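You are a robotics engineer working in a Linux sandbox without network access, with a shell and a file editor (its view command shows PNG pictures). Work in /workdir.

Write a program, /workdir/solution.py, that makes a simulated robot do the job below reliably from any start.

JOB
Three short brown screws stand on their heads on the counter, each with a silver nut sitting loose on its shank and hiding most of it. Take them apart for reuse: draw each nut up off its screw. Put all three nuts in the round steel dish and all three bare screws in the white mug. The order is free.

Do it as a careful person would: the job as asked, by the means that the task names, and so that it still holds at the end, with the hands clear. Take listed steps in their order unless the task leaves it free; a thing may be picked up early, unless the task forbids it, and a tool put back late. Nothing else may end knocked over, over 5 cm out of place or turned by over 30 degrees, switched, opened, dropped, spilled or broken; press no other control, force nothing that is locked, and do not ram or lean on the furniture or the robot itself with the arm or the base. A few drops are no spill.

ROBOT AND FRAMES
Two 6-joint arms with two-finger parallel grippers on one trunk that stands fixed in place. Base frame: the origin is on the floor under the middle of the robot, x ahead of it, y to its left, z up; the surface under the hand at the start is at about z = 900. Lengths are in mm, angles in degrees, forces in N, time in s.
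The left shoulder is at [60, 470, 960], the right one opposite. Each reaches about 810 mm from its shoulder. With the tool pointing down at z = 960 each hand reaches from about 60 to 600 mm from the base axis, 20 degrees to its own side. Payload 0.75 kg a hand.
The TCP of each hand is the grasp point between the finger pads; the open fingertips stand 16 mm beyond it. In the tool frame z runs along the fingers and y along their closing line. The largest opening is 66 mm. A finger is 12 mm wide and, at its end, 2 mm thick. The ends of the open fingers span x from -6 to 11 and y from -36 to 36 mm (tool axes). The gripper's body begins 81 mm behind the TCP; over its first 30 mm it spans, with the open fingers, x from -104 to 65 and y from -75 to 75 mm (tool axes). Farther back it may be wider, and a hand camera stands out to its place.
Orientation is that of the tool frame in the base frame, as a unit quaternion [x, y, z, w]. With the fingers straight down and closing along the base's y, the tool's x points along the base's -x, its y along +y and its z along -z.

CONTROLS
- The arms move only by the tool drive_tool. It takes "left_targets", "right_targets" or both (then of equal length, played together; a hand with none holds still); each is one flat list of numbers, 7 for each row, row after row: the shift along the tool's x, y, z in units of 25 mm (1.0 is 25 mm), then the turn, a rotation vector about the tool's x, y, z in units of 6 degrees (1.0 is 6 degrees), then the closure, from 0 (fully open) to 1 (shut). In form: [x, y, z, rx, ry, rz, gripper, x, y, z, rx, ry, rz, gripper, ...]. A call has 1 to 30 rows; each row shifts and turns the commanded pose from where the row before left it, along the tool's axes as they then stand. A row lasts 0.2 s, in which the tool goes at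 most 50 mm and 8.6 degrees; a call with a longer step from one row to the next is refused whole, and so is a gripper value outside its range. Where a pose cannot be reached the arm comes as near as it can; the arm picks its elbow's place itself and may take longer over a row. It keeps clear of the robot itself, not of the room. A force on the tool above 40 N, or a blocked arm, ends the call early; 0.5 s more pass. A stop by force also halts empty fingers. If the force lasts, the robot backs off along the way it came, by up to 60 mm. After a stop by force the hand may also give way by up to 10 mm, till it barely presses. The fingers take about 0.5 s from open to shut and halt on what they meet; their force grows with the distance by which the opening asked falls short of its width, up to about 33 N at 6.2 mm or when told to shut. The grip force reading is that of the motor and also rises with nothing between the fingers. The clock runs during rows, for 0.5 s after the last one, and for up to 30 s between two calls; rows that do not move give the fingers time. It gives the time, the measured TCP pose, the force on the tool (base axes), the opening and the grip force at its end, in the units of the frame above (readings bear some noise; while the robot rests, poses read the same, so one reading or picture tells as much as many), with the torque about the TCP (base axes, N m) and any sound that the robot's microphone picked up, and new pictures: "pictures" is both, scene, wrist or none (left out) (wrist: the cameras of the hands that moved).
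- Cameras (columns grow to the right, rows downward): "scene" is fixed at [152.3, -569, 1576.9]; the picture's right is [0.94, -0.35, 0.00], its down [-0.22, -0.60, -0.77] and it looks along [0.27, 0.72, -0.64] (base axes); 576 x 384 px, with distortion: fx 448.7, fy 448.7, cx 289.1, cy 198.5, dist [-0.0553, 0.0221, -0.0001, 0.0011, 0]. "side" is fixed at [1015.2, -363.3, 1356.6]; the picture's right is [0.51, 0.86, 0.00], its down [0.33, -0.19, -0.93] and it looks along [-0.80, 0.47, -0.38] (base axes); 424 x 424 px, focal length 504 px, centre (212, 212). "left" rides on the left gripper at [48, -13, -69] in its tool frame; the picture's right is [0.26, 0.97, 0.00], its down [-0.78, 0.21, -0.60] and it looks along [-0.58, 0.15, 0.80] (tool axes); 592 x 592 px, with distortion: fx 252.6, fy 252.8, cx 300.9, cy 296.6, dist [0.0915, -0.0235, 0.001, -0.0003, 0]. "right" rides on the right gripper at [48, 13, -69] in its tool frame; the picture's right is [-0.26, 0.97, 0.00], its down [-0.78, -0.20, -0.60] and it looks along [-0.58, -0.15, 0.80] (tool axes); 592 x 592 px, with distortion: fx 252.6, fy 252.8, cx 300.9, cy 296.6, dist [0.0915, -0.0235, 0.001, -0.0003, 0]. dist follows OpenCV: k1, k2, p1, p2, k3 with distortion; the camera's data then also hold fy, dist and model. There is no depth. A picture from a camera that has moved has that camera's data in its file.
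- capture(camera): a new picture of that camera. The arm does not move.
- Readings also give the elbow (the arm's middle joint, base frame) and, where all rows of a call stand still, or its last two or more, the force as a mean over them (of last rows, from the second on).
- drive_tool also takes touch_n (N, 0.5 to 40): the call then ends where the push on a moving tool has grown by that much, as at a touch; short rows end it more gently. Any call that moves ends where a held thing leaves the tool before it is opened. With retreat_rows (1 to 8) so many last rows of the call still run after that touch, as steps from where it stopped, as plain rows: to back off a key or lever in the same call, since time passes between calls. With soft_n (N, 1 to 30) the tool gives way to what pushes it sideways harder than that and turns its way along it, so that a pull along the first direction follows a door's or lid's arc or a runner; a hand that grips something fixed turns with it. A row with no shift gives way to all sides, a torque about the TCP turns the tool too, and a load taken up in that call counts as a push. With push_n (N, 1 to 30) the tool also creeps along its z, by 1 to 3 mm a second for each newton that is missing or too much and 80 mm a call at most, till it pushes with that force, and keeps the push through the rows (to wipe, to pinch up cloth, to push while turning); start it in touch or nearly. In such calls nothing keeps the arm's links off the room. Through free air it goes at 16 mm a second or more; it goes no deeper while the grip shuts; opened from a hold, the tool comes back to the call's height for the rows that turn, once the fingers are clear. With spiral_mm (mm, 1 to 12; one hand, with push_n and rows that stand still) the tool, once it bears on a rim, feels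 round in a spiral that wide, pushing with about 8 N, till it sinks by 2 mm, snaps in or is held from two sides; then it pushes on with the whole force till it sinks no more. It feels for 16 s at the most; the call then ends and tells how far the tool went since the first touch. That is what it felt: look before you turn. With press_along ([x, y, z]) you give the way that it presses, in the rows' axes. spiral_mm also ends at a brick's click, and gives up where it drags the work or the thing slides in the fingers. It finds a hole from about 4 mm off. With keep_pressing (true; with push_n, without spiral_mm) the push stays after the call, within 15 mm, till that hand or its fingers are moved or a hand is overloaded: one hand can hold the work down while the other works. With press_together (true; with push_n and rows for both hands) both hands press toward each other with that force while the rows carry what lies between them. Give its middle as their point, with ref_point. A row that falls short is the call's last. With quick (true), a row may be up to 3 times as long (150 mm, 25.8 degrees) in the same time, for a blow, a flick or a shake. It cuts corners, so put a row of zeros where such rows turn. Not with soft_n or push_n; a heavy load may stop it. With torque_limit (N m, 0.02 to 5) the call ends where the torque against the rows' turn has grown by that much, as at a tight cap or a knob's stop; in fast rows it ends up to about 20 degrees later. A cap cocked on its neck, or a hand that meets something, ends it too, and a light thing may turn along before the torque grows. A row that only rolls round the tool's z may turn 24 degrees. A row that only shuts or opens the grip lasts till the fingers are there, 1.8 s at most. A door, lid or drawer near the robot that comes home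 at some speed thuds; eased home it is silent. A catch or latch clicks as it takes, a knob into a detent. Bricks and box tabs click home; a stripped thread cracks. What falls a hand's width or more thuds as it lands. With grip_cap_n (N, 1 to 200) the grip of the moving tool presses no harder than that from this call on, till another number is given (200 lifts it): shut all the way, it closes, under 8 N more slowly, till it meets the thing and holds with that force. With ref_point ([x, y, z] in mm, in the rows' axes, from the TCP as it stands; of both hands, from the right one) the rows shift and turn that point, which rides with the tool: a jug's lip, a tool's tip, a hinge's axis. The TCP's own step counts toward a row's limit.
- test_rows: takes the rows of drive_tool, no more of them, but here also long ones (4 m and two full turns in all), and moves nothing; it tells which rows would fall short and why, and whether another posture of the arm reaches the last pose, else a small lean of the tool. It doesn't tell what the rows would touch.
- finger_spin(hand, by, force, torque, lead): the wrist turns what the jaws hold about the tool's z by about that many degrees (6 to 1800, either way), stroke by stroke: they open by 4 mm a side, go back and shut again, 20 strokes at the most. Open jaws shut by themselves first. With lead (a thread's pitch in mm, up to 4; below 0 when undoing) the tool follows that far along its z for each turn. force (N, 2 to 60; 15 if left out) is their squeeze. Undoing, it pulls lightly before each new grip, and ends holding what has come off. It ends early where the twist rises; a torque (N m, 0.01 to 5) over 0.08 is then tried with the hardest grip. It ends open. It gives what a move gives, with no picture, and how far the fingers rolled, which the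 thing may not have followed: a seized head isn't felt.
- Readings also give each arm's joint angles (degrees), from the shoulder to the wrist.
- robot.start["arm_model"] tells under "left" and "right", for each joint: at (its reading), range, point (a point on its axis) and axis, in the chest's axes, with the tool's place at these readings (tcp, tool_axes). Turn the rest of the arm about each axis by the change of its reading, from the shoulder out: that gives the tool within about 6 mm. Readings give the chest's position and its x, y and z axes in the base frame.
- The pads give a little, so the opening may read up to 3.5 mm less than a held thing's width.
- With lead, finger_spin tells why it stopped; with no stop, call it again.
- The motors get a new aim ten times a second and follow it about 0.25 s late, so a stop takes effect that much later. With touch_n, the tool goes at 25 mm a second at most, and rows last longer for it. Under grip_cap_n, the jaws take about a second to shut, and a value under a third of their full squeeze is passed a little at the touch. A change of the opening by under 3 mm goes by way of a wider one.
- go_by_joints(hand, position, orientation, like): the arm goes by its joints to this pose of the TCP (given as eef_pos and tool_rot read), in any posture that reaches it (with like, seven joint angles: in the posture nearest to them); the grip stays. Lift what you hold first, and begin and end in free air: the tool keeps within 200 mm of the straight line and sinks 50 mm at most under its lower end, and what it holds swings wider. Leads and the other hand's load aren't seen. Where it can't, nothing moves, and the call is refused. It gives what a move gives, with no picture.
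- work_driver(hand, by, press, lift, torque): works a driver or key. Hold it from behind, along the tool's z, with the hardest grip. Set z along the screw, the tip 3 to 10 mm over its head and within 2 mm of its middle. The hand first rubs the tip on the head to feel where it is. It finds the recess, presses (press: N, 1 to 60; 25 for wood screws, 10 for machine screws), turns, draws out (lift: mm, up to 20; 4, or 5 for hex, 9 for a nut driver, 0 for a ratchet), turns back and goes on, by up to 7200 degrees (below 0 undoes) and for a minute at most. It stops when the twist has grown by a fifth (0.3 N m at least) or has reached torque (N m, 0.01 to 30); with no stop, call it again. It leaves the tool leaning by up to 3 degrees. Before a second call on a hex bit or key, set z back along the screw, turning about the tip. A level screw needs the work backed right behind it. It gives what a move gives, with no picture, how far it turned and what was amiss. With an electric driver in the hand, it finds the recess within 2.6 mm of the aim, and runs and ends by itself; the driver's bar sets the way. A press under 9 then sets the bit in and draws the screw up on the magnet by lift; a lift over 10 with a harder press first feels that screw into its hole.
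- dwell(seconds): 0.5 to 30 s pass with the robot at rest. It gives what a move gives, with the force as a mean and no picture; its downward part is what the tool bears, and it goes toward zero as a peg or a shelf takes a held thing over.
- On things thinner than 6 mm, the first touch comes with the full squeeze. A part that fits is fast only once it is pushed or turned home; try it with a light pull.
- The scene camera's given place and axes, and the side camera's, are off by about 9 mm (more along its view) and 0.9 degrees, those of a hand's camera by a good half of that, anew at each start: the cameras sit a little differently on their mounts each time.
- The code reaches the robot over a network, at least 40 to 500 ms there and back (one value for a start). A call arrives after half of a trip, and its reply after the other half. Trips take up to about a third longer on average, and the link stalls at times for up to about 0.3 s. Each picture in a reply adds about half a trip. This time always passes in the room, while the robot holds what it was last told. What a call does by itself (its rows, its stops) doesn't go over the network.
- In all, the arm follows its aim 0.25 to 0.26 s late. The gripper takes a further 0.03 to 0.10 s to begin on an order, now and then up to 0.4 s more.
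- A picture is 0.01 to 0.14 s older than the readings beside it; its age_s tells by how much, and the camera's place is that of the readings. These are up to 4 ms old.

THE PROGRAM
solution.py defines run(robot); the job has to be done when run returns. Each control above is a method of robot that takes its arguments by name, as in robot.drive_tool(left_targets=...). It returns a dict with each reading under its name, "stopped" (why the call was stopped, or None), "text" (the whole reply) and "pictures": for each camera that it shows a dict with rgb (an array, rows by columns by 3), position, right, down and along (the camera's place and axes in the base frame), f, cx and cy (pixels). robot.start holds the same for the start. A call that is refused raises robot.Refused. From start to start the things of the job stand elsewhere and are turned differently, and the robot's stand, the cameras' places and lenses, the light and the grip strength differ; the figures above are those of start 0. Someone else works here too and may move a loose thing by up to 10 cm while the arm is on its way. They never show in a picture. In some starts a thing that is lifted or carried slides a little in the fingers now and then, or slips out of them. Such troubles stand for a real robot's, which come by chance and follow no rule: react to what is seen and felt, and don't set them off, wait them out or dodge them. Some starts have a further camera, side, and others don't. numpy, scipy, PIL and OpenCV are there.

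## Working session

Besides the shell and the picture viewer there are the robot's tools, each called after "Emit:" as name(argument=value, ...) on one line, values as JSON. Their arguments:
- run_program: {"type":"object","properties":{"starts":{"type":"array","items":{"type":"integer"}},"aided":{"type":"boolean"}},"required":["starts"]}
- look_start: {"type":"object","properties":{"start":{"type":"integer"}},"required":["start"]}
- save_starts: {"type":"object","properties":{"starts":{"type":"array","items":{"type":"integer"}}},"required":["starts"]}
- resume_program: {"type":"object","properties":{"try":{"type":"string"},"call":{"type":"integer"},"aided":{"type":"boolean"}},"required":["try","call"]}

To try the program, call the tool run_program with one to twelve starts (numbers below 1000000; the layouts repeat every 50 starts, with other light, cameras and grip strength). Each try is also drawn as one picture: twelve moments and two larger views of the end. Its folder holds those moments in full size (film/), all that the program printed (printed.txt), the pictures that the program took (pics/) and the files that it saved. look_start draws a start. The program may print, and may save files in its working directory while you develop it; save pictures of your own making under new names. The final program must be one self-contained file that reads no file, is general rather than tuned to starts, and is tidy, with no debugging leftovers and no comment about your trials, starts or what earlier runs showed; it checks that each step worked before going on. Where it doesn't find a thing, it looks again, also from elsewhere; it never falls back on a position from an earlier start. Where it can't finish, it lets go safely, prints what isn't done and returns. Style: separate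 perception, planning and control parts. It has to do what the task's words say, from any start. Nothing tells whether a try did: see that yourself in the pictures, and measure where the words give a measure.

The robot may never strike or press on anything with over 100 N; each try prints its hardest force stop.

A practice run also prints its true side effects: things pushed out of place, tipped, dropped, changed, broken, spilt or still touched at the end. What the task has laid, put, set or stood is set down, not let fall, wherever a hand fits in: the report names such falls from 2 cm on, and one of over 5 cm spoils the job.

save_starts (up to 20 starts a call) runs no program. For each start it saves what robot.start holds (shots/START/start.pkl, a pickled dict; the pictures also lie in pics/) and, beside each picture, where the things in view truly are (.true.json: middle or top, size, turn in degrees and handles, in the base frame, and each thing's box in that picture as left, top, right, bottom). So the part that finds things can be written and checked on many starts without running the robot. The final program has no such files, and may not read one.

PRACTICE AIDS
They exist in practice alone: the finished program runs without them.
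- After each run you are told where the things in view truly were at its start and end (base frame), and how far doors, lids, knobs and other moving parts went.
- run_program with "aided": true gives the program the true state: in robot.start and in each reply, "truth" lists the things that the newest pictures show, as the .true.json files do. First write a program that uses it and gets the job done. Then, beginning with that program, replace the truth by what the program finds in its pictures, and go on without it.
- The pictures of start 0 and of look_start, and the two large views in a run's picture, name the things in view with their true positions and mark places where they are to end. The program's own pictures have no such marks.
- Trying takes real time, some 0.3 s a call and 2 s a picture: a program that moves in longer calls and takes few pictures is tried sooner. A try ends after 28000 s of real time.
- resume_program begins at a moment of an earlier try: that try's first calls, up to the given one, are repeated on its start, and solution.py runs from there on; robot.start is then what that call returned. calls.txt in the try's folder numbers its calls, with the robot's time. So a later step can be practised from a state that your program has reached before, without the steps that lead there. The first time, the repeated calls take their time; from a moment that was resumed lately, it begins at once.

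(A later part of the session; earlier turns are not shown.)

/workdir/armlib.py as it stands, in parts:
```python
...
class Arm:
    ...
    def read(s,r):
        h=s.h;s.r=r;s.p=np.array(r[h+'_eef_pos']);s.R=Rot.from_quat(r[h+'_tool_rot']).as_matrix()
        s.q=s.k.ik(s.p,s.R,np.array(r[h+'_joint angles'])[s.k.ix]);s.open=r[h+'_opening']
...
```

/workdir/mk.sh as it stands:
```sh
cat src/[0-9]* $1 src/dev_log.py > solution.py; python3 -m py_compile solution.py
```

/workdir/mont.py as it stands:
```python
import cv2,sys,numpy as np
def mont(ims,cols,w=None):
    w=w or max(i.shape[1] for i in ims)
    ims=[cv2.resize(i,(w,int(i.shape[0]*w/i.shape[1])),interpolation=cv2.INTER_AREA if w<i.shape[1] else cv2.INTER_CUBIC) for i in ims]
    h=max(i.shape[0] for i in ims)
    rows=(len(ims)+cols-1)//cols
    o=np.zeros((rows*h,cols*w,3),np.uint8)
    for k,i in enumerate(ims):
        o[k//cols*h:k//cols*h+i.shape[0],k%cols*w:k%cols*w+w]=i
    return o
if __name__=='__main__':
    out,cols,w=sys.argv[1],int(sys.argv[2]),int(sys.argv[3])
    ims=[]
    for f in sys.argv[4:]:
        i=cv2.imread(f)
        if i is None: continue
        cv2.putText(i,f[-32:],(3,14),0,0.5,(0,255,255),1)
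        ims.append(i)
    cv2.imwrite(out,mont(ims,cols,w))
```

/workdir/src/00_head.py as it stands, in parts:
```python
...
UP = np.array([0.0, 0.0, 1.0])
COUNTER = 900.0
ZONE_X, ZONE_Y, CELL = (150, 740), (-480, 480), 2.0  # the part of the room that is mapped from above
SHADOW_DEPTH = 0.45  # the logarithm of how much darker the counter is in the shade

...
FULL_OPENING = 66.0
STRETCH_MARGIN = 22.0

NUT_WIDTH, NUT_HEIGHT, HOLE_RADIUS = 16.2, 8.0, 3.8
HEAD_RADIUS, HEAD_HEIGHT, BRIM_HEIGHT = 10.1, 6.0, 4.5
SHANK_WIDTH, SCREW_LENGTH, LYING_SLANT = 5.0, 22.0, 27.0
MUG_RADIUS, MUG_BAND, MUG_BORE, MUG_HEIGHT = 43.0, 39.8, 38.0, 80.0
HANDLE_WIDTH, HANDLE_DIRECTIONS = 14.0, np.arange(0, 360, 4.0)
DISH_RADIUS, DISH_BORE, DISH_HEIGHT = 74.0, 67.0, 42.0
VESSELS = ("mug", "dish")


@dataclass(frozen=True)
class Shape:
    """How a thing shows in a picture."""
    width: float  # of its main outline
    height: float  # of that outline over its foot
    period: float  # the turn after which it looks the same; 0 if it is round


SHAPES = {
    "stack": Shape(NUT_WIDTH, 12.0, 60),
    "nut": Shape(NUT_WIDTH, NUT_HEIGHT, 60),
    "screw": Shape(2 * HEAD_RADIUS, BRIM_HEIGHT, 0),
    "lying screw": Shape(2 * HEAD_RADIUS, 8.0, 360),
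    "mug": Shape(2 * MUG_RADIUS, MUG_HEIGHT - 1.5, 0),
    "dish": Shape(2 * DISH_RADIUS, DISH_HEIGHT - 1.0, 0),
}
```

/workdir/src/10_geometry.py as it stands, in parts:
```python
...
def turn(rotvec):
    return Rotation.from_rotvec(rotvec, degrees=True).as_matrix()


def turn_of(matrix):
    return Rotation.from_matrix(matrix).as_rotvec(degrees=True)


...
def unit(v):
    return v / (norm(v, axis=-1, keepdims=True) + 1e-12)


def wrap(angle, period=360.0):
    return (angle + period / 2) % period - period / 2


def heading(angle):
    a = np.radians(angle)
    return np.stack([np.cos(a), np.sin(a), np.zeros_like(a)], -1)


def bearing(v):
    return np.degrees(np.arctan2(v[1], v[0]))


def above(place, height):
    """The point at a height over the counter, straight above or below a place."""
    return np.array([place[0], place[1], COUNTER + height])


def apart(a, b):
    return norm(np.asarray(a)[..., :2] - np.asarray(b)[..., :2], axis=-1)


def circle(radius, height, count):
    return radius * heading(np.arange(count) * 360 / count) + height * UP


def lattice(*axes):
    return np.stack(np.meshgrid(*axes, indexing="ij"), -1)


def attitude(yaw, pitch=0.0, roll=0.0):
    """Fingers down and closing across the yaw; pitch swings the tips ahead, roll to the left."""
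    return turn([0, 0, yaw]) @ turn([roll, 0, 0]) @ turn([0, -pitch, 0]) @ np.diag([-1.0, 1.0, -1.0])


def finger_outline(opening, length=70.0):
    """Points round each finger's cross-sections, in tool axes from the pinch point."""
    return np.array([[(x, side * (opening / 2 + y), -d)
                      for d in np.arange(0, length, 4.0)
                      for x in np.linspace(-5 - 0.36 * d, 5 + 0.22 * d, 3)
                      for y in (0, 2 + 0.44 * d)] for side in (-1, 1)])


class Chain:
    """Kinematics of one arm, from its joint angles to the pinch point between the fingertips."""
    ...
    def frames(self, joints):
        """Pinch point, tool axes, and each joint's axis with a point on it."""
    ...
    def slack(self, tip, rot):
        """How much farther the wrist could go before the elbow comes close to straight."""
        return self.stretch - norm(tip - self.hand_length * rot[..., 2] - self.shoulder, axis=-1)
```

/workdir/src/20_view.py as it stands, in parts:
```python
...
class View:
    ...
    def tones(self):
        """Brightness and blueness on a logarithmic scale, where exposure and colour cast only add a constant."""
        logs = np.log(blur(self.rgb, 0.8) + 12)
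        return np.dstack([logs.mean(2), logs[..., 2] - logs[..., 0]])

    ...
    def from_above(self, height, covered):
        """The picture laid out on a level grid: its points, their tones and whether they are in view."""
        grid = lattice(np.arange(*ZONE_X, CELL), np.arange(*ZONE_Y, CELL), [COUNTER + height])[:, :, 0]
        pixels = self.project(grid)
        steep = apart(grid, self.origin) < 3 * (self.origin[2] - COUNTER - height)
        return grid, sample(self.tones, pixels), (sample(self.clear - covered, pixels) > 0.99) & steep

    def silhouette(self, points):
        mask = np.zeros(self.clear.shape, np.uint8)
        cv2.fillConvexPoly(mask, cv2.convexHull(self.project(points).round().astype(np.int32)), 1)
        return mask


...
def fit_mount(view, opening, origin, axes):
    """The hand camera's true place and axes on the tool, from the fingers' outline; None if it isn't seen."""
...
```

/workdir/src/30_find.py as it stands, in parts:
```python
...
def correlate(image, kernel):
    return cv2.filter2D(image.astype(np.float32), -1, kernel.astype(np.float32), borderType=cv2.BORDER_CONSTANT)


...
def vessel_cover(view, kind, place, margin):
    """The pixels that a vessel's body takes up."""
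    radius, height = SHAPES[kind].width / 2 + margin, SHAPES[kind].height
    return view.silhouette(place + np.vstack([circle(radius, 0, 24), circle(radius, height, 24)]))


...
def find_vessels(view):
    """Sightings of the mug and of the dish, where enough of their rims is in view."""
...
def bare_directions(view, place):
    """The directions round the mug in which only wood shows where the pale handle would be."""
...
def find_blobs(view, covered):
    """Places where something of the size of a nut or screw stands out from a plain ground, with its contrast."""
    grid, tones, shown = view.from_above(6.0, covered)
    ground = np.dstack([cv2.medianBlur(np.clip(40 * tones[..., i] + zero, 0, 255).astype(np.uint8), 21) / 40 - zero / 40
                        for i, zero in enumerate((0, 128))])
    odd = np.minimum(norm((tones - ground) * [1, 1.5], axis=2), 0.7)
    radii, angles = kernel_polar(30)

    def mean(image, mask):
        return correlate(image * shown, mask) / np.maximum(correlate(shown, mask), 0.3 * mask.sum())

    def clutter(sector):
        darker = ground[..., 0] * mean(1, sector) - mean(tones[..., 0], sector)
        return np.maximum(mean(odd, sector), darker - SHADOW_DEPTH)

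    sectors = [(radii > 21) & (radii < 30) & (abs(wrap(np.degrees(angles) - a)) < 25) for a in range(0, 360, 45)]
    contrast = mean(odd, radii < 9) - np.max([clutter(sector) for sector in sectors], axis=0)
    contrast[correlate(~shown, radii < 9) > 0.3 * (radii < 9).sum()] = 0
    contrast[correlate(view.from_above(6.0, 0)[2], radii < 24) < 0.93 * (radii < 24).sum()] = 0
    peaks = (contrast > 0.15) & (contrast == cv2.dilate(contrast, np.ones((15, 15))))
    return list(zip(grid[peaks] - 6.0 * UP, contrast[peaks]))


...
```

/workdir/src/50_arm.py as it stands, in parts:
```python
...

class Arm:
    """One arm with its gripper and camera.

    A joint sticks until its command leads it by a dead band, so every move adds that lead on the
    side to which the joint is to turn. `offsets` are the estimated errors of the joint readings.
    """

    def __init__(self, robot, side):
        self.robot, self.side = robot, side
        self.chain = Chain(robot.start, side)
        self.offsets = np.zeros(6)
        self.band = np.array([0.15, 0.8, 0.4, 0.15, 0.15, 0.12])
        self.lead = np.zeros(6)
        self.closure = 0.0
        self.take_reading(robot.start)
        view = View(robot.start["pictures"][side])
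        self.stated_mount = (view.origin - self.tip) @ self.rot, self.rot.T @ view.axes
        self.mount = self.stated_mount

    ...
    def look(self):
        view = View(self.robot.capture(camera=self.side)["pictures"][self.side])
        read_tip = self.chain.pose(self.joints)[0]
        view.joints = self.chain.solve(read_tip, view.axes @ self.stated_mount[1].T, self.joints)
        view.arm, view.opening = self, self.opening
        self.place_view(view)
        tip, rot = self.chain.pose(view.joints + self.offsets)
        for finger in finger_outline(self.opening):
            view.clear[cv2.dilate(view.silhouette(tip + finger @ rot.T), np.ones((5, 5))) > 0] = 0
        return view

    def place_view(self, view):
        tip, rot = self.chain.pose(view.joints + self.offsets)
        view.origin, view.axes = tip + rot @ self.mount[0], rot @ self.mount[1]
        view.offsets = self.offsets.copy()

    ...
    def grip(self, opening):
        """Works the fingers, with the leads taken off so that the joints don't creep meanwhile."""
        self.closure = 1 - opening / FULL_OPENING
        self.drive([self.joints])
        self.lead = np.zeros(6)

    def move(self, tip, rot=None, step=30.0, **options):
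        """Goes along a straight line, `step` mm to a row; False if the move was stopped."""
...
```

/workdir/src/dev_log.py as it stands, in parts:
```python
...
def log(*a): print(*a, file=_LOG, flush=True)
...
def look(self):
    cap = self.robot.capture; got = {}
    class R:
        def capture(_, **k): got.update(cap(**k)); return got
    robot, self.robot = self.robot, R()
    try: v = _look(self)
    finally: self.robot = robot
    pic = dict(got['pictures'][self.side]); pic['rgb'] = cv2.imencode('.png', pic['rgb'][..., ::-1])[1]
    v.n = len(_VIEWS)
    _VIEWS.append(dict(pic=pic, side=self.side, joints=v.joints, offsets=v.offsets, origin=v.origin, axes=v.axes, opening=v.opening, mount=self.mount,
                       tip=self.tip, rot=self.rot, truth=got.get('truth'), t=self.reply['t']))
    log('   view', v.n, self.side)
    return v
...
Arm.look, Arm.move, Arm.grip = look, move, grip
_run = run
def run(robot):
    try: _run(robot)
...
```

View /workdir/v/a.png

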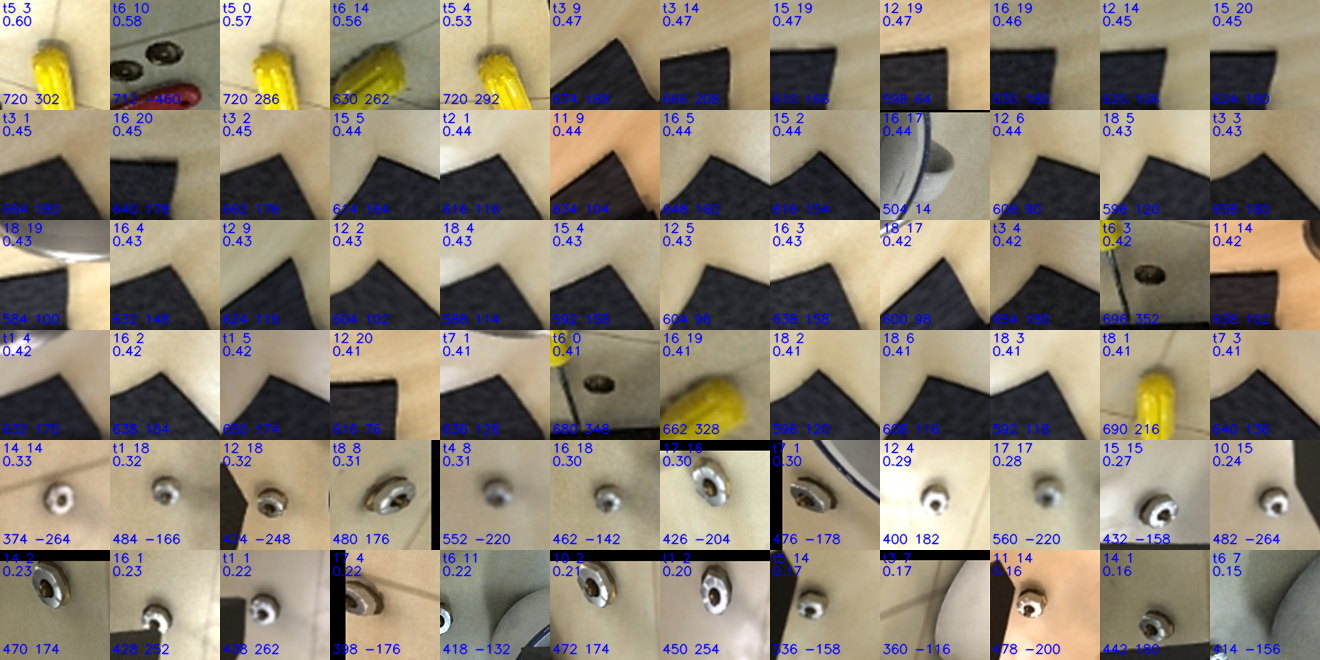

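```bash
cd /workdir && python3 - <<'E'
s=open('src/30_find.py').read()
a=s.index('    def mean(image, mask):');b=s.index('    peaks = (contrast')
s=s[:a]+'''    def mean(image, mask, least):
        count = correlate(shown, mask)
        return np.where(count > least * mask.sum(), correlate(image * shown, mask) / np.maximum(count, 1), np.nan)

    sectors = [(radii > 21) & (radii < 30) & (abs(wrap(np.degrees(angles) - a)) < 25) for a in range(0, 360, 45)]
    odds, lights, blues = ([mean(image, sector, 0.3) for sector in sectors] for image in (odd, *tones.transpose(2, 0, 1)))
    clutter = np.fmax.reduce([*odds, np.fmax.reduce(lights) - np.fmin.reduce(lights) - SHADOW_DEPTH,
                              np.fmax.reduce(blues) - np.fmin.reduce(blues) - 0.2])
    contrast = np.nan_to_num(mean(odd, radii < 9, 0.7) - clutter)
    contrast[correlate(view.from_above(6.0, 0)[2], radii < 24) < 0.93 * (radii < 24).sum()] = 0
'''+s[b:]
open('src/30_find.py','w').write(s)
s=open('src/00_head.py').read()
s=s.replace('SHADOW_DEPTH = 0.45','SHADOW_DEPTH = 0.5')
s=s.replace('''STRETCH_MARGIN = 22.0
''','''FINGER_LENGTH = 97.0
STRETCH_MARGIN = 22.0
TRAVEL_HEIGHT = 115.0
''')
s=s.replace('VESSELS = ("mug", "dish")\n','''VESSELS = ("mug", "dish")
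VESSEL_FOR = {"nut": "dish", "screw": "mug"}
VESSEL_FLOOR = 4.0
SETS = 3
''')
s=s.rstrip()+'''


@dataclass(frozen=True)
class Hold:
    """How a part is taken."""
    takes: str
    height: float  # of the fingertips over the part's foot
    opening: float  # on the way down
    widths: tuple  # the least and most that the opening reads with the part held
    yaw: float = 0.0  # of the hand from the part's own
    yaw_step: float = 15.0
    rolls: tuple = (0,)


HOLDS = {
    "stack": Hold("nut", 8.2, 32, (13.5, 17.0), 30, 60),
    "nut": Hold("nut", 2.0, 32, (13.5, 18.5), 30, 60),
    "screw": Hold("screw", 11.0, 26, (2.8, 6.0)),
    "lying screw": Hold("screw", 4.0, 36, (17.0, 22.0), 0, 180, (0, -10, 10, -20, 20)),
}


'''
open('src/00_head.py','w').write(s)
s=open('src/10_geometry.py').read()
s=s.rstrip()+'''

    def lean(self, tip, rot):
        """The attitude, tilted about the fingertips towards the shoulder as far as the reach asks."""
        step = turn(2 * unit(np.cross(tip - self.shoulder, UP)))
        while self.slack(tip, rot) < 0 and rot[2, 2] < -0.4:
            rot = step @ rot
        return rot


'''
open('src/10_geometry.py','w').write(s)
E
cat > src/35_atlas.py <<'E'
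@dataclass(eq=False)
class Track:
    """The sightings of one thing while it stays where it is."""
    place: np.ndarray
    rows: list = field(default_factory=list)


class Atlas:
    """Fuses sightings into the places of things and, with them, into the errors of the joint readings."""

    OFFSET_SPREAD = np.array([0.6, 0.8, 0.8, 2.0, 2.0, 2.0])
    HEIGHT_SPREAD = 2.0

    def __init__(self, arms):
        self.arms = arms
        self.tracks = []
        self.offsets = np.zeros(12)

    def add(self, sighting, track=None):
        """Adds a sighting to a track, or opens a new one if there is none or the thing has moved."""
        rows = self.equations(sighting)
        if track is not None:
            track.rows.append(rows)
            self.solve()
            if norm(rows @ np.r_[track.place, self.offsets, -1]) < 7:
                return track
            track.rows.pop()
        self.tracks.append(Track(sighting.place, [rows]))
        self.solve()
        return self.tracks[-1]

    def equations(self, sighting):
        """Three weighted linear equations in the thing's place and the twelve joint offsets."""
        view, shape = sighting.view, SHAPES[sighting.kind]
        seen = sighting.place + shape.height * UP
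        distance, ray = norm(seen - view.origin), unit(seen - view.origin)
        sideways = 0.15 + 1.2 * (distance / 200) ** 2 + shape.width / 150
        deep = 0.3 + sideways + 0.4 * distance ** 2 / view.focal[0] / shape.width
        _, _, axes, points = view.arm.chain.frames(view.joints + view.offsets)
        drift = np.radians(np.cross(axes, seen - points)).T
        rows = np.zeros((3, 16))
        rows[:, :3] = np.eye(3)
        first = 3 + 6 * self.arms.index(view.arm)
        rows[:, first:first + 6] = -drift
        rows[:, 15] = sighting.place - drift @ view.offsets
        return (np.eye(3) / sideways + np.outer(ray, ray) * (1 / deep - 1 / sideways)) @ rows

    def solve(self):
        on_counter = np.r_[UP, np.zeros(12), COUNTER] / self.HEIGHT_SPREAD
        systems = [np.vstack(track.rows + [on_counter]) for track in self.tracks]
        weights = [np.ones(len(system)) for system in systems]
        prior = np.diag(np.tile(self.OFFSET_SPREAD, 2) ** -2)
        for _ in range(8):
            normals = [system.T @ (system * weight[:, None]) for system, weight in zip(systems, weights)]
            gains = [np.linalg.solve(normal[:3, :3], normal[:3, 3:]) for normal in normals]
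            shared = sum(normal[3:, 3:] - normal[3:, :3] @ gain for normal, gain in zip(normals, gains))
            self.offsets = np.linalg.solve(shared[:12, :12] + prior, shared[:12, 12])
            for i, (track, gain) in enumerate(zip(self.tracks, gains)):
                track.place = gain @ np.r_[-self.offsets, 1]
                weights[i] = 1 / (1 + (systems[i] @ np.r_[track.place, self.offsets, -1] / 2.5) ** 2)
        for arm, own in zip(self.arms, self.offsets.reshape(2, 6)):
            arm.offsets = own


@dataclass(eq=False)
class Part:
    """A nut, a screw or a stack of both that is still to be put away."""
    kind: str
    place: np.ndarray
    yaw: float = None
    setbacks: int = 0


class Scene:
    """What is known of the counter and the things on it."""

    def __init__(self, arms):
        self.atlas = Atlas(arms)
        self.vessels = {}
        self.handle = np.ones(len(HANDLE_DIRECTIONS), bool)  # where the mug's handle may be
        self.edge = 200.0
        self.parts = []
        self.stored = {kind: [] for kind in VESSELS}  # what is in each vessel, as places from its middle
        self.dismissed = []

    def missing(self, piece, besides=None):
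        """How many nuts or screws are neither stored nor accounted for on the counter."""
        known = sum(part.kind == "stack" or HOLDS[part.kind].takes == piece for part in self.parts if part is not besides)
        return SETS - len(self.stored[VESSEL_FOR[piece]]) - known

    def note_vessels(self, view):
        """Updates the vessels' places from a picture and returns those that it shows."""
        sightings = {sighting.kind: sighting for sighting in find_vessels(view)}
        if "mug" in sightings:
            taken = ~bare_directions(view, sightings["mug"].place)
            self.handle = self.handle & taken if (self.handle & taken).sum() > 1 else taken
        for kind, sighting in sightings.items():
            self.vessels[kind] = self.atlas.add(sighting, self.vessels.get(kind))
        view.arm.place_view(view)
        return set(sightings)

    def blobs(self, view, besides=None):
        """The places and contrasts of blobs on the counter that no other known thing accounts for."""
        covered = sum(vessel_cover(view, kind, track.place, 4) for kind, track in self.vessels.items())
        others = [part.place for part in self.parts if part is not besides]
        return [(place, contrast) for place, contrast in find_blobs(view, covered) if place[0] > self.edge and not any(
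            apart(place, other) < min(25, apart(place, besides.place) if besides else 25) for other in others)]

    def note_survey(self, views):
        """Takes the counter's edge from a round of pictures, and its likeliest blobs for the missing parts."""
        for view in views:
            view.arm.place_view(view)
        edges = [edge for edge in map(find_counter_edge, views) if edge]
        self.edge = np.median(edges) if edges else self.edge
        blobs = [(place, contrast * (300 / norm(place - view.origin)) ** 3)
                 for view in views for place, contrast in self.blobs(view)]
        while blobs and max(map(self.missing, VESSEL_FOR)) > 0:
            places, weights = map(np.array, zip(*blobs))
            near = (apart(places[:, None], places) < 30) * weights
            doubts = sum(apart(places, place) < 25 for place in self.dismissed)
            best = near[(near.sum(1) * 0.1 ** doubts).argmax()]
            wanted = [piece for piece in VESSEL_FOR if self.missing(piece) > 0]
            self.parts.append(Part("stack" if len(wanted) > 1 else wanted[0], best @ places / best.sum()))
            blobs = [blob for blob, weight in zip(blobs, best) if not weight]

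    def identify(self, view, part, near, span):
        """The best fit near a place among the kinds that the part can be; None if none fits well."""
        free = {piece for piece in VESSEL_FOR if self.missing(piece, part) > 0}
        kinds = [kind for kind, hold in HOLDS.items() if (len(free) > 1 if kind == "stack" else hold.takes in free)]
        fits = [fit_model(view, kind, near, span) for kind in kinds]
        best = max(fits, key=lambda fit: fit.score + 0.1 * (fit.kind == part.kind), default=None)
        return best if best and best.score > GOOD_FIT else None


E
cat > src/40_plan.py <<'E'
# ---------------------------------------------------------------- planning

@dataclass
class Pose:
    tip: np.ndarray
    rot: np.ndarray
    cost: float = 0.0

    def back(self, distance):
        return self.tip - distance * self.rot[:, 2]

    def back_to(self, height):
        """The point at a height over the counter from which the fingers come in along their own line."""
        return self.back((self.tip[2] - COUNTER - height) / self.rot[2, 2])


@dataclass
class Load:
    """A part in the fingers."""
    kind: str
    width: float
    foot: np.ndarray  # in tool axes from the pinch point
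    axes: np.ndarray  # the base's axes in tool axes, as they were when it was taken

    @cached_property
    def outline(self):
        radius = NUT_WIDTH / np.sqrt(3) if HOLDS[self.kind].takes == "nut" else HEAD_RADIUS + 0.5
        return self.foot + np.vstack([circle(radius, 0, 10), circle(radius, NUT_HEIGHT, 10)]) @ self.axes.T

    @property
    def release_opening(self):
        return round(self.width) + 4

    def overhang(self, rot):
        """How far the part's lowest point is below the fingertips."""
        return -(self.outline @ rot[2]).min()


def usual_load(piece):
    return Load(piece, np.mean(HOLDS[piece].widths), HOLDS[piece].height * UP, attitude(0).T)


def hand_outline(opening):
    """Points on the fingers, the camera and the underside of the gripper's body, from the pinch point."""
    across = np.linspace(-75, 75, 11)
    groups = (finger_outline(opening, FINGER_LENGTH),
              lattice([34, 54], [-24, 0, 24], [-85]),
              lattice(np.linspace(-108, 62, 12), across, [-FINGER_LENGTH]),
              lattice([62], across, -FINGER_LENGTH - np.arange(15, 61, 15)))
    return np.vstack([group.reshape(-1, 3) for group in groups])


def obstacles(scene, besides=None, **places):
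    """Everything that stands on the counter, as upright rings: x, y, radius, height and half thickness."""
    mug, dish = (places.get(kind, scene.vessels[kind].place) for kind in VESSELS)
    rings = [(*mug[:2], (MUG_RADIUS + MUG_BORE) / 2, mug[2] + MUG_HEIGHT, (MUG_RADIUS - MUG_BORE) / 2),
             (*dish[:2], (DISH_RADIUS + DISH_BORE) / 2, dish[2] + DISH_HEIGHT, (DISH_RADIUS - DISH_BORE) / 2)]
    rings += [(*(mug + radius * out)[:2], 0, mug[2] + height, 8)
              for out in heading(HANDLE_DIRECTIONS[scene.handle]) for radius, height in ((54, 73), (67, 68))]
    rings += [(*(dish + spot)[:2], 6, dish[2] + VESSEL_FLOOR + NUT_HEIGHT, 4) for spot in scene.stored["dish"]]
    rings += [(*part.place[:2], 0, COUNTER + SCREW_LENGTH, 12) for part in scene.parts if part is not besides]
    return np.array(rings)


def clearance(points, rings):
    sideways = apart(points[:, None], rings) - rings[:, 2]
    over = np.maximum(points[:, 2:] - rings[:, 3] + rings[:, 4], 0)
    return (np.hypot(sideways, over) - rings[:, 4]).min()


def best_pose(chain, poses, outline, rings, least, ample, lift=0.0):
    """The cheapest pose within reach that keeps `least` clear of everything; less than `ample` costs extra."""
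    best = None
    for pose in sorted(poses, key=lambda pose: pose.cost):
        if best and pose.cost >= best.cost:
            break
        if chain.slack(pose.tip + lift * UP, pose.rot) < 0 or chain.slack(pose.back(25), pose.rot) < 0:
            continue
        room = clearance(pose.tip + outline @ pose.rot.T, rings)
        pose.cost += 2 * max(ample - room, 0)
        if room >= least and (best is None or pose.cost < best.cost):
            best = pose
    return best


def attitudes(chain, place, turns, pitches, rolls=(0,)):
    """Attitudes turned from the arm's own bearing of a place, each with how awkward it is."""
    outward = bearing(place - chain.shoulder)
    return [(attitude(outward + aside, pitch, roll), 0.12 * abs(aside) + abs(pitch) + 1.5 * abs(roll))
            for aside in turns for pitch in pitches for roll in rolls]


def plan_grasp(chain, part, rings):
    """The pose that takes a part, with the camera's view of it free."""
    hold = HOLDS[part.kind]
    turns = np.arange(-90, 91, 15.0)
    if part.yaw is not None and SHAPES[part.kind].period:
        turns = wrap(part.yaw + hold.yaw - bearing(part.place - chain.shoulder) + np.arange(0, 180, hold.yaw_step), 180)
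    poses = [Pose(part.place + grasp_height(hold, rot) * UP, rot, cost)
             for rot, cost in attitudes(chain, part.place, turns, range(-20, 41, 4), hold.rolls)]
    outline = np.vstack([hand_outline(hold.opening), np.linspace([14, 0, -4], [48, 0, -80], 12)])
    return best_pose(chain, poses, outline, rings, 2.5, 15, lift=25 * (part.kind == "stack"))


def grasp_height(hold, rot):
    return hold.height + 3.5 * abs(rot[2, 0]) + 0.35 * hold.opening * abs(rot[2, 1])


def plan_into_dish(chain, load, dish, rings):
    spots = np.vstack([circle(0, 0, 1), circle(18, 0, 6), circle(32, 0, 12), circle(44, 0, 16)])
    poses = [Pose(dish + spot + (VESSEL_FLOOR + load.overhang(rot) + 2) * UP, rot, cost)
             for rot, cost in attitudes(chain, dish, (0, -25, 25, -50, 50), range(0, 41, 5)) for spot in spots]
    return best_pose(chain, poses, np.vstack([hand_outline(load.release_opening + 3), load.outline]), rings, 6, 14)


def plan_into_mug(chain, load, mug, rings, stored):
    """The pose that brings the part as near to the mug's floor as the fingers' width allows."""
    poses = []
    for rot, cost in attitudes(chain, mug, (0, -30, 30), range(0, 56, 5), (0, -9, 9)):
        ahead, overhang = -unit(rot[:, 0] * [1, 1, 0]), load.overhang(rot)
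        for shift in range(-12, 7, 3):
            for depth in range(18, 52, 2):
                tip = mug + MUG_HEIGHT * UP + shift * ahead + depth * rot[:, 2]
                fall = tip[2] - overhang - mug[2] - VESSEL_FLOOR
                crowding = sum(max(14 - apart(tip + rot @ load.foot, mug + spot), 0) for spot in stored)
                if fall < LONGEST_FALL:
                    poses.append(Pose(tip, rot, 0.1 * cost + 0.3 * crowding + 2 * max(fall - 13, 0)))
    return best_pose(chain, poses, np.vstack([hand_outline(load.release_opening), load.outline]), rings, 3.5, 5)


def plan_storing(chain, load, scene, **places):
    """The pose that sets a part down in its vessel; None if this arm can't."""
    kind = VESSEL_FOR[HOLDS[load.kind].takes]
    place, rings = places.get(kind, scene.vessels[kind].place), obstacles(scene, **places)
    if kind == "dish":
        return plan_into_dish(chain, load, place, rings)
    return plan_into_mug(chain, load, place, rings, scene.stored["mug"])


def plan_setting_down(chain, load, spot, rings):
    poses = [Pose(spot + (load.overhang(rot) + 1) * UP, rot, cost)
             for rot, cost in attitudes(chain, spot, (0, -20, 20, -45, 45), range(0, 41, 5))]
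    return best_pose(chain, poses, np.vstack([hand_outline(HOLDS[load.kind].opening), load.outline]), rings, 6, 15)


def plan_relay(giver, taker, load, scene):
    """Where one arm can set a part down on the counter for the other to take it; None if there's no such place."""
    rings, best = obstacles(scene), None
    spots = lattice(np.arange(scene.edge + 35, 620, 16), np.arange(-208, 209, 16.0), [COUNTER]).reshape(-1, 3)
    stretch = sum(np.maximum(apart(spots, chain.shoulder) - 560, 0) / 4 for chain in (giver, taker))
    risks = np.maximum(scene.edge + 75 - spots[:, 0], 0) / 2
    for bound, risk, spot in sorted(zip(stretch + risks, risks, spots), key=lambda entry: entry[0]):
        if bound > (best.cost if best else 90):
            break
        if any(apart(spot, track.place) < SHAPES[kind].width / 2 + 25 for kind, track in scene.vessels.items()):
            continue
        give = plan_setting_down(giver, load, spot, rings)
        take = give and plan_grasp(taker, set_down_part(load, give), rings)
        if take and (best is None or give.cost + take.cost + risk < best.cost):
            best = Pose(give.tip, give.rot, give.cost + take.cost + risk)
    return best


def set_down_part(load, pose):
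    """The part as it will stand after it is let go in a pose."""
    return Part(load.kind, above(pose.tip + pose.rot @ load.foot, 0), bearing(pose.rot[:, 1]) - 90 - HOLDS[load.kind].yaw)


def plan_route(chain, start, goal, scene, shunned):
    """Waypoints that keep a carried part from passing over the wrong vessel or near the counter's edge."""
    centre, radius = scene.vessels[shunned].place, SHAPES[shunned].width / 2 + 35
    vias = lattice(np.arange(scene.edge + 40, 640, 15), np.arange(-330, 331, 15.0), [max(start[2], goal[2])]).reshape(-1, 3)
    vias = np.vstack([(start + goal) / 2, vias[apart(vias, chain.shoulder) < 640]])
    paths = np.concatenate([np.linspace(start, vias, 20), np.linspace(vias, goal, 20)])
    length = apart(vias, start) + apart(vias, goal)
    costs = length * (1 + np.maximum(radius - apart(paths, centre), 0).mean(0) / 2)
    return [goal] if costs[0] < costs.min() + 20 else [vias[costs.argmin()], goal]


def viewpoint(arm, place, distance):
    """The pose from which the hand's camera has a place in the middle of its free field."""
    for pitch in range(0, 50, 4):
        rot = attitude(bearing(place - arm.chain.shoulder), pitch)
        tip = place - rot @ (arm.mount[0] + distance * unit(np.array([-0.14, 0, 1])))
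        tip[2] = max(tip[2], COUNTER + TRAVEL_HEIGHT)
        if arm.chain.slack(tip, rot) > 0:
            break
    return Pose(tip, rot)


def survey_poses(side, round_number):
    """High poses that cover one half of the counter; the rounds look from different places in turn."""
    rounds = (((330, 330, 0, 5), (420, 300, 0, 27), (430, 120, 0, 27), (310, 110, 0, 0)),
              ((250, 260, 0, -5), (470, 230, -10, 25), (410, 50, -35, 25), (290, 20, -45, 10)))
    return [Pose(np.array([x, side * y, COUNTER + 230 - 50 * (round_number % 2)]), attitude(side * yaw, pitch))
            for x, y, yaw, pitch in rounds[round_number % 2]]


def parking_pose(side):
    return Pose(np.array([320, side * 380, COUNTER + 245]), attitude(0, 8))


E
python3 - <<'E'
s=open('/workdir/src/50_arm.py').read()
s=s.replace('''class Arm:''','''class Setback(Exception):
    """A step didn't work out."""


class Arm:''',1)
s=s.replace('''        self.closure = 0.0
''','''        self.closure = 0.0
        self.load = None
''',1)
s=s.replace('''        self.chain = Chain(robot.start, side)
''','''        self.chain = Chain(robot.start, side)
        self.sign = np.sign(self.chain.shoulder[1])
''',1)
s=s.replace('''        for finger in finger_outline(self.opening):
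            view.clear[cv2.dilate(view.silhouette(tip + finger @ rot.T)''','''        for outline in [*finger_outline(self.opening)] + ([self.load.outline] if self.load else []):
            view.clear[cv2.dilate(view.silhouette(tip + outline @ rot.T)''',1)
s=s.rstrip()+'''

    def go(self, tip, rot=None, step=30.0):
        """Moves, leaning the hand if the reach asks for it; a blocked way or a lost load is a setback."""
        rot = self.chain.lean(tip, self.rot if rot is None else rot)
        if self.chain.slack(tip, rot) < 0:
            raise Setback("a place is out of reach")
        for pace in (step, min(step, 10.0)):
            arrived = self.move(tip, rot, pace)
            if self.load and self.opening < 2:
                raise Setback("a part slipped out of the fingers")
            if arrived:
                return
        raise Setback("the arm was stopped on its way")

    def rise(self):
        """Draws the hand back along its fingers up to the height at which it travels."""
        if self.tip[2] < COUNTER + TRAVEL_HEIGHT - 10:
            self.go(Pose(self.tip, self.rot).back_to(TRAVEL_HEIGHT), step=20.0)


'''
open('/workdir/src/50_arm.py','w').write(s)
s=open('/workdir/src/00_head.py').read()
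s=s.replace('SETS = 3\n','LONGEST_FALL = 42.0\nSETS = 3\n').replace('\nPINCH =','GOOD_FIT = 0.45\n\nPINCH =',1)
open('/workdir/src/00_head.py','w').write(s)
E
cat > src/60_job.py <<'E'
class Job:
    """Finds the parts and puts them away one at a time, with one arm at work and the other parked."""

    MOST_SURVEYS, MOST_SETBACKS, MOST_TURNS = 7, 5, 45

    def __init__(self, robot):
        self.arms = [Arm(robot, "left"), Arm(robot, "right")]
        self.scene = Scene(self.arms)
        self.surveys = 0

    def other(self, arm):
        return self.arms[1 - self.arms.index(arm)]

    def work(self):
        self.park_both()
        for arm in self.arms:
            self.calibrate(arm)
        for _ in range(self.MOST_TURNS):
            waiting = [part for part in self.scene.parts if part.setbacks < self.MOST_SETBACKS]
            if waiting and len(self.scene.vessels) == len(VESSELS):
                self.put_away(min(reversed(waiting), key=lambda part: part.setbacks // 2))
            elif (waiting or any(map(self.scene.missing, VESSEL_FOR))) and self.surveys < self.MOST_SURVEYS:
                self.survey()
            else:
                break

    # Getting about and looking

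    def park(self, arm):
        pose = parking_pose(arm.sign)
        if norm(arm.tip - pose.tip) > 40:
            arm.rise()
            arm.go(pose.tip, pose.rot)

    def park_both(self):
        for arm in sorted(self.arms, key=lambda arm: norm(arm.tip - parking_pose(arm.sign).tip)):
            self.park(arm)

    def travel(self, arm, tip, rot):
        """Goes to a pose high over the counter, with the other arm out of the way."""
        self.park(self.other(arm))
        arm.rise()
        if norm(turn_of(arm.rot.T @ rot)) > 100:
            arm.go(arm.tip, attitude(bearing(arm.tip - arm.chain.shoulder)))
        route = [tip]
        if arm.load:
            shunned = "mug" if HOLDS[arm.load.kind].takes == "nut" else "dish"
            route = plan_route(arm.chain, arm.tip, tip, self.scene, shunned)
        for waypoint in route:
            arm.go(waypoint, rot)

    def calibrate(self, arm):
        """Finds how the hand's camera sits on its mount, from the fingers seen against the counter."""
        for pose in survey_poses(arm.sign, 0) + survey_poses(arm.sign, 1):
            self.travel(arm, pose.tip, pose.rot)
            mount = fit_mount(arm.look(), arm.opening, *arm.stated_mount)
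            if mount:
                arm.mount = mount
                return
        raise Setback(f"the {arm.side} camera doesn't show the fingers clearly")

    def survey(self):
        views = []
        for arm in reversed(self.arms):
            arm.grip(FULL_OPENING)
            for pose in survey_poses(arm.sign, self.surveys):
                self.travel(arm, pose.tip, pose.rot)
                views.append(arm.look())
                self.scene.note_vessels(views[-1])
        self.scene.note_survey(views)
        self.surveys += 1

    def find_vessel(self, arm, kind):
        """Looks for a vessel from high over its last place, then over the whole counter."""
        looks = [(arm, viewpoint(arm, self.scene.vessels[kind].place, 320))]
        looks += [(seeker, pose) for number in (0, 1) for seeker in (self.other(arm), arm)
                  for pose in reversed(survey_poses(seeker.sign, number))]
        for seeker, pose in looks:
            self.travel(seeker, pose.tip, pose.rot)
            if kind in self.scene.note_vessels(seeker.look()):
                return
        raise Setback(f"the {kind} isn't to be seen")

    # One part, from the counter to where it goes

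    def put_away(self, part):
        arm = self.choose_arm(part)
        try:
            if self.inspect(arm, part):
                self.pick(arm, part)
                self.deliver(arm)
        except Setback as setback:
            print(f"Setback with a {part.kind}: {setback}.")
            part.setbacks += 1
            self.recover(arm, part)

    def choose_arm(self, part):
        """The arm that can both take the part and store it, else the one that takes it best."""
        rings, load = obstacles(self.scene, part), usual_load(HOLDS[part.kind].takes)

        def effort(arm):
            grasp = plan_grasp(arm.chain, part, rings)
            if not grasp:
                return 1000 + apart(part.place, arm.chain.shoulder)
            return grasp.cost + (0 if self.storing_arm(load, arm) is arm else 200)

        return min(self.arms, key=effort)

    def storing_arm(self, load, arm):
        """The given arm if it can store the load well, or as well as the other; else the other, if that can."""
        own = plan_storing(arm.chain, load, self.scene)
        if own and (HOLDS[load.kind].takes == "nut" or own.cost < 22):
            return arm
        others = plan_storing(self.other(arm).chain, load, self.scene)
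        return self.other(arm) if others and (not own or others.cost < own.cost - 8) else own and arm

    def grasp_for(self, arm, part):
        grasp = plan_grasp(arm.chain, part, obstacles(self.scene, part))
        if not grasp:
            raise Setback("there's no room to take it")
        return grasp

    def inspect(self, arm, part):
        """Looks at a part from above to tell what it is and where; False if it isn't there."""
        scene = self.scene
        arm.grip(FULL_OPENING)
        for distance in (200, 200, 280, 200):
            pose = viewpoint(arm, part.place, distance)
            self.travel(arm, pose.tip, pose.rot)
            view = arm.look()
            scene.note_vessels(view)
            places = sorted((place for place, _ in scene.blobs(view, part)), key=lambda place: apart(place, part.place))
            guesses = [(place, 7) for place in places[:3] if apart(place, part.place) < 150] + [(part.place, 12)]
            sighting = next(filter(None, (scene.identify(view, part, *guess) for guess in guesses)), None)
            if sighting:
                settled = apart(sighting.place, part.place) < 50
                part.kind, part.place = sighting.kind, scene.atlas.add(sighting).place
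                if settled:
                    return True
        scene.parts.remove(part)
        scene.dismissed.append(part.place)
        return False

    def sight(self, arm, part, span):
        sighting = fit_model(arm.look(), part.kind, part.place, span)
        if sighting.score < GOOD_FIT:
            raise Setback("it isn't where it was")
        return sighting

    def pick(self, arm, part):
        """Closes in on a part step by step, grips it and lifts it straight up."""
        scene, track = self.scene, self.scene.atlas.tracks[-1]
        grasp = self.grasp_for(arm, Part(part.kind, part.place))
        self.travel(arm, grasp.back_to(TRAVEL_HEIGHT), grasp.rot)
        arm.grip(HOLDS[part.kind].opening)
        for distance in (60, 40, 18):
            arm.go(grasp.back(distance), grasp.rot, step=15.0)
            sighting = self.sight(arm, part, 6)
            track = scene.atlas.add(sighting, track)
            part.place, part.yaw = track.place, sighting.yaw
            grasp = self.grasp_for(arm, part) if distance > 30 else Pose(part.place, arm.rot)
        self.seize(arm, part, grasp.rot)
        foot = part.place + HEAD_HEIGHT * UP * (part.kind == "stack")
        kind = "nut" if part.kind == "stack" else part.kind
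        arm.load = Load(kind, arm.opening, (foot - arm.tip) @ arm.rot * [1, 0, 1], arm.rot.T)
        scene.parts.remove(part)
        if part.kind == "stack":
            self.draw_nut(arm, part)
        else:
            arm.go(arm.tip + 15 * UP, step=8.0)

    def seize(self, arm, part, rot):
        """Steers the fingertips round the part by sight and shuts them; the opening tells if they hold it."""
        hold, trim = HOLDS[part.kind], 0.0
        for _ in range(3):
            lift = (grasp_height(hold, rot) + trim) * UP
            for leeway in (1.0, 1.0, 1.2, 1.4, 1.6, 2.0):
                arm.go(part.place + lift, rot, step=4.0)
                part.place = self.sight(arm, part, 3).place
                miss = arm.tip - part.place - lift
                if abs(miss[2]) < 1.3 * leeway and all(abs(miss @ rot)[:2] < leeway * np.array([1.8, 2.2])):
                    break
            arm.grip(0)
            if hold.widths[0] < arm.opening < hold.widths[1]:
                return
            trim += 1.5 if arm.opening > hold.widths[1] else -1.5
            arm.grip(hold.opening)
            arm.go(arm.tip + 10 * UP, step=5.0)
            part.place = self.sight(arm, part, 6).place
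        raise Setback("the fingers don't get hold of it")

    def draw_nut(self, arm, stack):
        """Draws the held nut up off its screw, and looks whether the screw has stayed."""
        screw = Part("screw", above(stack.place, 0))
        self.scene.parts.append(screw)
        arm.go(arm.tip + 22 * UP, step=4.0)
        arm.go(arm.tip + 25 * UP, step=10.0)
        if fit_model(arm.look(), "screw", screw.place, 10).score < GOOD_FIT:
            print("The screw doesn't stand where its nut was drawn off.")

    def deliver(self, arm):
        kind = VESSEL_FOR[HOLDS[arm.load.kind].takes]
        for _ in range(5):
            storer = self.storing_arm(arm.load, arm)
            relay = storer is self.other(arm) and plan_relay(arm.chain, storer.chain, arm.load, self.scene)
            pose = relay or plan_storing(arm.chain, arm.load, self.scene)
            if not pose:
                raise Setback(f"there's no way to the {kind}")
            before = {name: track.place for name, track in self.scene.vessels.items()}
            self.travel(arm, pose.back_to(TRAVEL_HEIGHT), pose.rot)
            if kind not in self.scene.note_vessels(arm.look()) and not relay:
                self.find_vessel(arm, kind)
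            elif all(apart(track.place, before[name]) < 15 for name, track in self.scene.vessels.items()):
                return self.set_down(arm, pose) if relay else self.store(arm, kind, pose)
        raise Setback(f"the {kind} doesn't stay in sight")

    def store(self, arm, kind, pose):
        """Lowers the load into its vessel by a last look from just over the rim, and lets go."""
        load, scene = arm.load, self.scene
        place = scene.vessels[kind].place
        if kind == "mug":
            arm.go(pose.back_to(MUG_HEIGHT + load.overhang(pose.rot) + 10), pose.rot, step=15.0)
            sighting = fit_model(arm.look(), kind, place, 5)
            if sighting.score < 0.35:
                raise Setback("the mug isn't where it was")
            place = sighting.place
        pose = plan_storing(arm.chain, load, scene, **{kind: place})
        if not pose:
            raise Setback(f"there's no room in the {kind}")
        entry = pose.back_to(SHAPES[kind].height + load.overhang(pose.rot) + 5)
        arm.go(entry, pose.rot, step=15.0)
        arm.go(pose.back(12), pose.rot, step=10.0)
        arm.go(pose.tip, pose.rot, step=4.0)
        arm.load = None
        arm.grip(load.release_opening + 3 * (kind == "dish"))
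        scene.stored[kind].append((arm.tip + arm.rot @ load.foot - place) * [1, 1, 0])
        arm.go(entry, pose.rot, step=10.0)
        arm.look()

    def set_down(self, arm, pose):
        load = arm.load
        arm.go(pose.back(15), pose.rot, step=20.0)
        arm.go(pose.tip, pose.rot, step=4.0)
        arm.load = None
        arm.grip(HOLDS[load.kind].opening)
        self.scene.parts.append(set_down_part(load, Pose(arm.tip, arm.rot)))
        arm.go(pose.back(25), step=10.0)

    def recover(self, arm, part):
        """Leaves the hand empty and high: a held part is set down, a lost one is noted where it was lost."""
        load = arm.load
        if load and arm.opening < 2:
            arm.load = None
            self.scene.parts.append(Part(HOLDS[load.kind].takes, above(arm.tip, 0)))
        elif load:
            raise Setback("TODO")
        arm.rise()

    def report(self):
        for piece, kind in VESSEL_FOR.items():
            count = len(self.scene.stored[kind])
            print(f"{count} of {SETS} {piece}s are in the {kind}." + ("" if count == SETS else " The job is not done."))


def run(robot):
    job = Job(robot)
    for step in (job.work, job.park_both):
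        try:
            step()
        except (Setback, robot.Refused) as trouble:
            print(f"Stopped: {trouble}.")
    job.report()
E
python3 - <<'E'
s=open('/workdir/src/dev_log.py').read()
s=s.replace("_run = run\n",'''_fit = fit_model
def fit_model(view, kind, near, span, *a, **k):
    f = _fit(view, kind, near, span, *a, **k)
    if kind not in VESSELS or span != 3:
        log('      fit', view.n, kind, 'near', np.round(near, 1), '->', np.round(f.place, 1), 'score %.2f yaw %.0f' % (f.score, f.yaw))
        _VIEWS[view.n].setdefault('fits', []).append((kind, f.place, f.yaw, f.score, view.origin, view.axes))
    return f
def _short(x):
    if isinstance(x, Arm): return x.side
    if isinstance(x, Pose): return 'Pose(%s yaw %.0f tilt %.0f cost %.0f)' % (np.round(x.tip, 1), bearing(x.rot[:, 1]) - 90, np.degrees(np.arccos(-x.rot[2, 2] * .9999999)), x.cost)
    if isinstance(x, Sighting): return 'S(%s %s %.2f)' % (x.kind, np.round(x.place, 1), x.score)
    if isinstance(x, Track): return 'T(%s n%d)' % (np.round(x.place, 1), len(x.rows))
    if isinstance(x, (Part, str, set, bool)) or x is None: return str(x)
    return '.'
def _wrap(owner, name, pre=True):
    f = owner[name] if isinstance(owner, dict) else getattr(owner, name)
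    def g(*a, **k):
        if pre: log('>', name, *map(_short, a))
        t = _time.process_time(); r = f(*a, **k)
        if not pre: log('  =', name, *map(_short, a), '->', _short(r), 'cpu %.1f' % (_time.process_time() - t), *([a[0].offsets] if name == 'add' else []))
        if name == 'survey': log('SCENE', a[0].scene.parts, a[0].scene.edge, HANDLE_DIRECTIONS[a[0].scene.handle])
        return r
    owner.__setitem__(name, g) if isinstance(owner, dict) else setattr(owner, name, g)
for _n in 'survey find_vessel put_away inspect pick seize draw_nut deliver store set_down recover'.split(): _wrap(Job, _n)
_wrap(Job, 'grasp_for', False); _wrap(Atlas, 'add', False); _wrap(Scene, 'identify', False)
for _n in ('plan_storing', 'plan_relay'): _wrap(globals(), _n, False)
_print = print
def print(*a): _print(*a); log('PRINT', *a)
_run = run
''')
s=s.replace("t=self.reply['t']))","t=self.reply['t'], load=self.load and self.load.outline))")
open('/workdir/src/dev_log.py','w').write(s)
E
sh mk.sh && cat > t13.py <<'E'
from t9 import *
import time,types
def fake(d,only):
    start,vs,_=load(d,only)
    arms=[Arm(types.SimpleNamespace(start=start),s) for s in('left','right')]
    for v in vs:v.arm=arms[v.side=='right'];v.arm.mount=v.mount
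    return start,vs,arms
if __name__=='__main__':
  for d in sorted(glob.glob('runs/007*')):
    start,vs,arms=fake(d,lambda r:r.get('tag')=='survey');S=Scene(arms);t0=time.time()
    for v in vs[4:]+vs[:4]:v.arm.place_view(v);S.note_vessels(v)
    S.note_survey(vs);N=np.array([t['centre'] for t in start['truth'] if t['name']=='nut'])
    print(d,[(k,(t.place-vs[0].T[k]).round(),len(t.rows)) for k,t in S.vessels.items()],[(p.place-N[apart(N,p.place).argmin()])[:2].round() for p in S.parts],'edge',S.edge-(N[:,0].max()-224),S.handle.sum(),'%.0fs'%(time.time()-t0))
E
python3 t13.py | sed 's/array//g'
```

```text
runs/007_start1 [('mug', ([ 1., -0.,  0.]), 3), ('dish', ([ 0., -1., -1.]), 4)] [([-2., -1.]), ([-3., -1.]), ([-3., -2.])] edge 14.0 40 12s
runs/007_start10 [('dish', ([ 4.,  1., -0.]), 4), ('mug', ([-1., -3.,  1.]), 1)] [([-9., -0.]), ([0., 2.]), ([-2., -0.])] edge 17.0 17 12s
runs/007_start12 [('mug', ([2., 1., 0.]), 2), ('dish', ([ 2.,  2., -1.]), 2)] [([2., 5.]), ([-2.,  1.]), ([0., 3.])] edge 12.0 15 12s
runs/007_start14 [('mug', ([-3.,  3.,  1.]), 3), ('dish', ([ 4.,  5., -1.]), 2)] [([4., 9.]), ([-1., -0.]), ([-2.,  0.])] edge 17.0 18 12s
runs/007_start15 [('mug', ([-5.,  0.,  0.]), 2), ('dish', ([ -4., -12.,  -0.]), 1)] [([-5., -1.]), ([-2.,  0.]), ([ -4., -16.])] edge 12.0 38 11s
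runs/007_start16 [('mug', ([-4.,  6.,  0.]), 3), ('dish', ([-5.,  3., -0.]), 3)] [([-5., 12.]), ([-11.,   0.]), ([-7.,  9.])] edge 8.0 37 9s
runs/007_start17 [('mug', ([-8.,  1., -0.]), 4), ('dish', ([-5., -3.,  0.]), 1)] [([-4., -0.]), ([-10.,  -3.]), ([-7., -2.])] edge 11.0 28 10s
runs/007_start18 [('mug', ([-1., -6.,  0.]), 1), ('dish', ([  2., -18.,  -0.]), 2)] [([ -2., -18.]), ([  6., -16.]), ([  0., -17.])] edge 18.0 22 11s
```

```bash
cd /workdir && cat > t14.py <<'E'
from dev import *
import time,types,json
def layout(n):
    start=pickle.load(open(f'shots/{n}/start.pkl','rb'));T=sum((json.load(open(f)) for f in glob.glob(f'shots/{n}/pics/*.true.json')),[])
    arms=[Arm(types.SimpleNamespace(start=start),s) for s in('left','right')];S=Scene(arms);D={t['name']:t for t in T};m=D['enamel mug']
    S.vessels=dict(mug=Track(above(m['centre']-16*heading(m['yaw']),0)),dish=Track(above(D['steel parts dish']['centre'],0)))
    S.handle=abs(wrap(HANDLE_DIRECTIONS-m['yaw']))<14
    N=sorted({tuple(t['centre']) for t in T if t['name']=='nut'});S.parts=[Part('stack',above(c,0),0.) for c in N]
    S.edge=max(c[0] for c in N)-224+13
    return arms,S
def sh(p): return '   --   ' if p is None else '%2.0f/%3.0f'%(np.degrees(np.arccos(-p.rot[2,2]*.999999)),p.cost)
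if __name__=='__main__':
  for n in range(20):
    try:arms,S=layout(n)
    except KeyError as e:print(n,e);continue
    L,R=[a.chain for a in arms];t0=time.time()
    g=[sh(plan_grasp(L if p.place[1]>0 else R,p,obstacles(S,p))) for p in S.parts];t1=time.time()
    nut,scr=usual_load('nut'),usual_load('screw')
    m=[plan_storing(c,scr,S) for c in(L,R)];t2=time.time();d=[plan_storing(c,nut,S) for c in(L,R)];t3=time.time()
    r=[plan_relay(L,R,scr,S),plan_relay(R,L,nut,S)]
    print('%2d'%n,'mug',S.vessels['mug'].place[:2].round(),'dish',S.vessels['dish'].place[:2],'G',*g,'| mug',*map(sh,m),m[1] and 'fall %.0f'%(m[1].tip[2]-scr.overhang(m[1].rot)-904),'| dish',*map(sh,d),'| relay',*[sh(x)+str(x and x.tip[:2].round()) for x in r],'t %.1f %.1f %.1f %.1f'%(t1-t0,t2-t1,t3-t2,time.time()-t3))
E
python3 t14.py
```

```text
Traceback (most recent call last):
  File "/workdir/t14.py", line 14, in <module>
    try:arms,S=layout(n)
               ~~~~~~^^^
  File "/workdir/t14.py", line 4, in layout
    start=pickle.load(open(f'shots/{n}/start.pkl','rb'));T=sum((json.load(open(f)) for f in glob.glob(f'shots/{n}/pics/*.true.json')),[])
                                                           ~~~^^^^^^^^^^^^^^^^^^^^^^^^^^^^^^^^^^^^^^^^^^^^^^^^^^^^^^^^^^^^^^^^^^^^^^^^^^^
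TypeError: can only concatenate list (not "dict") to list
```

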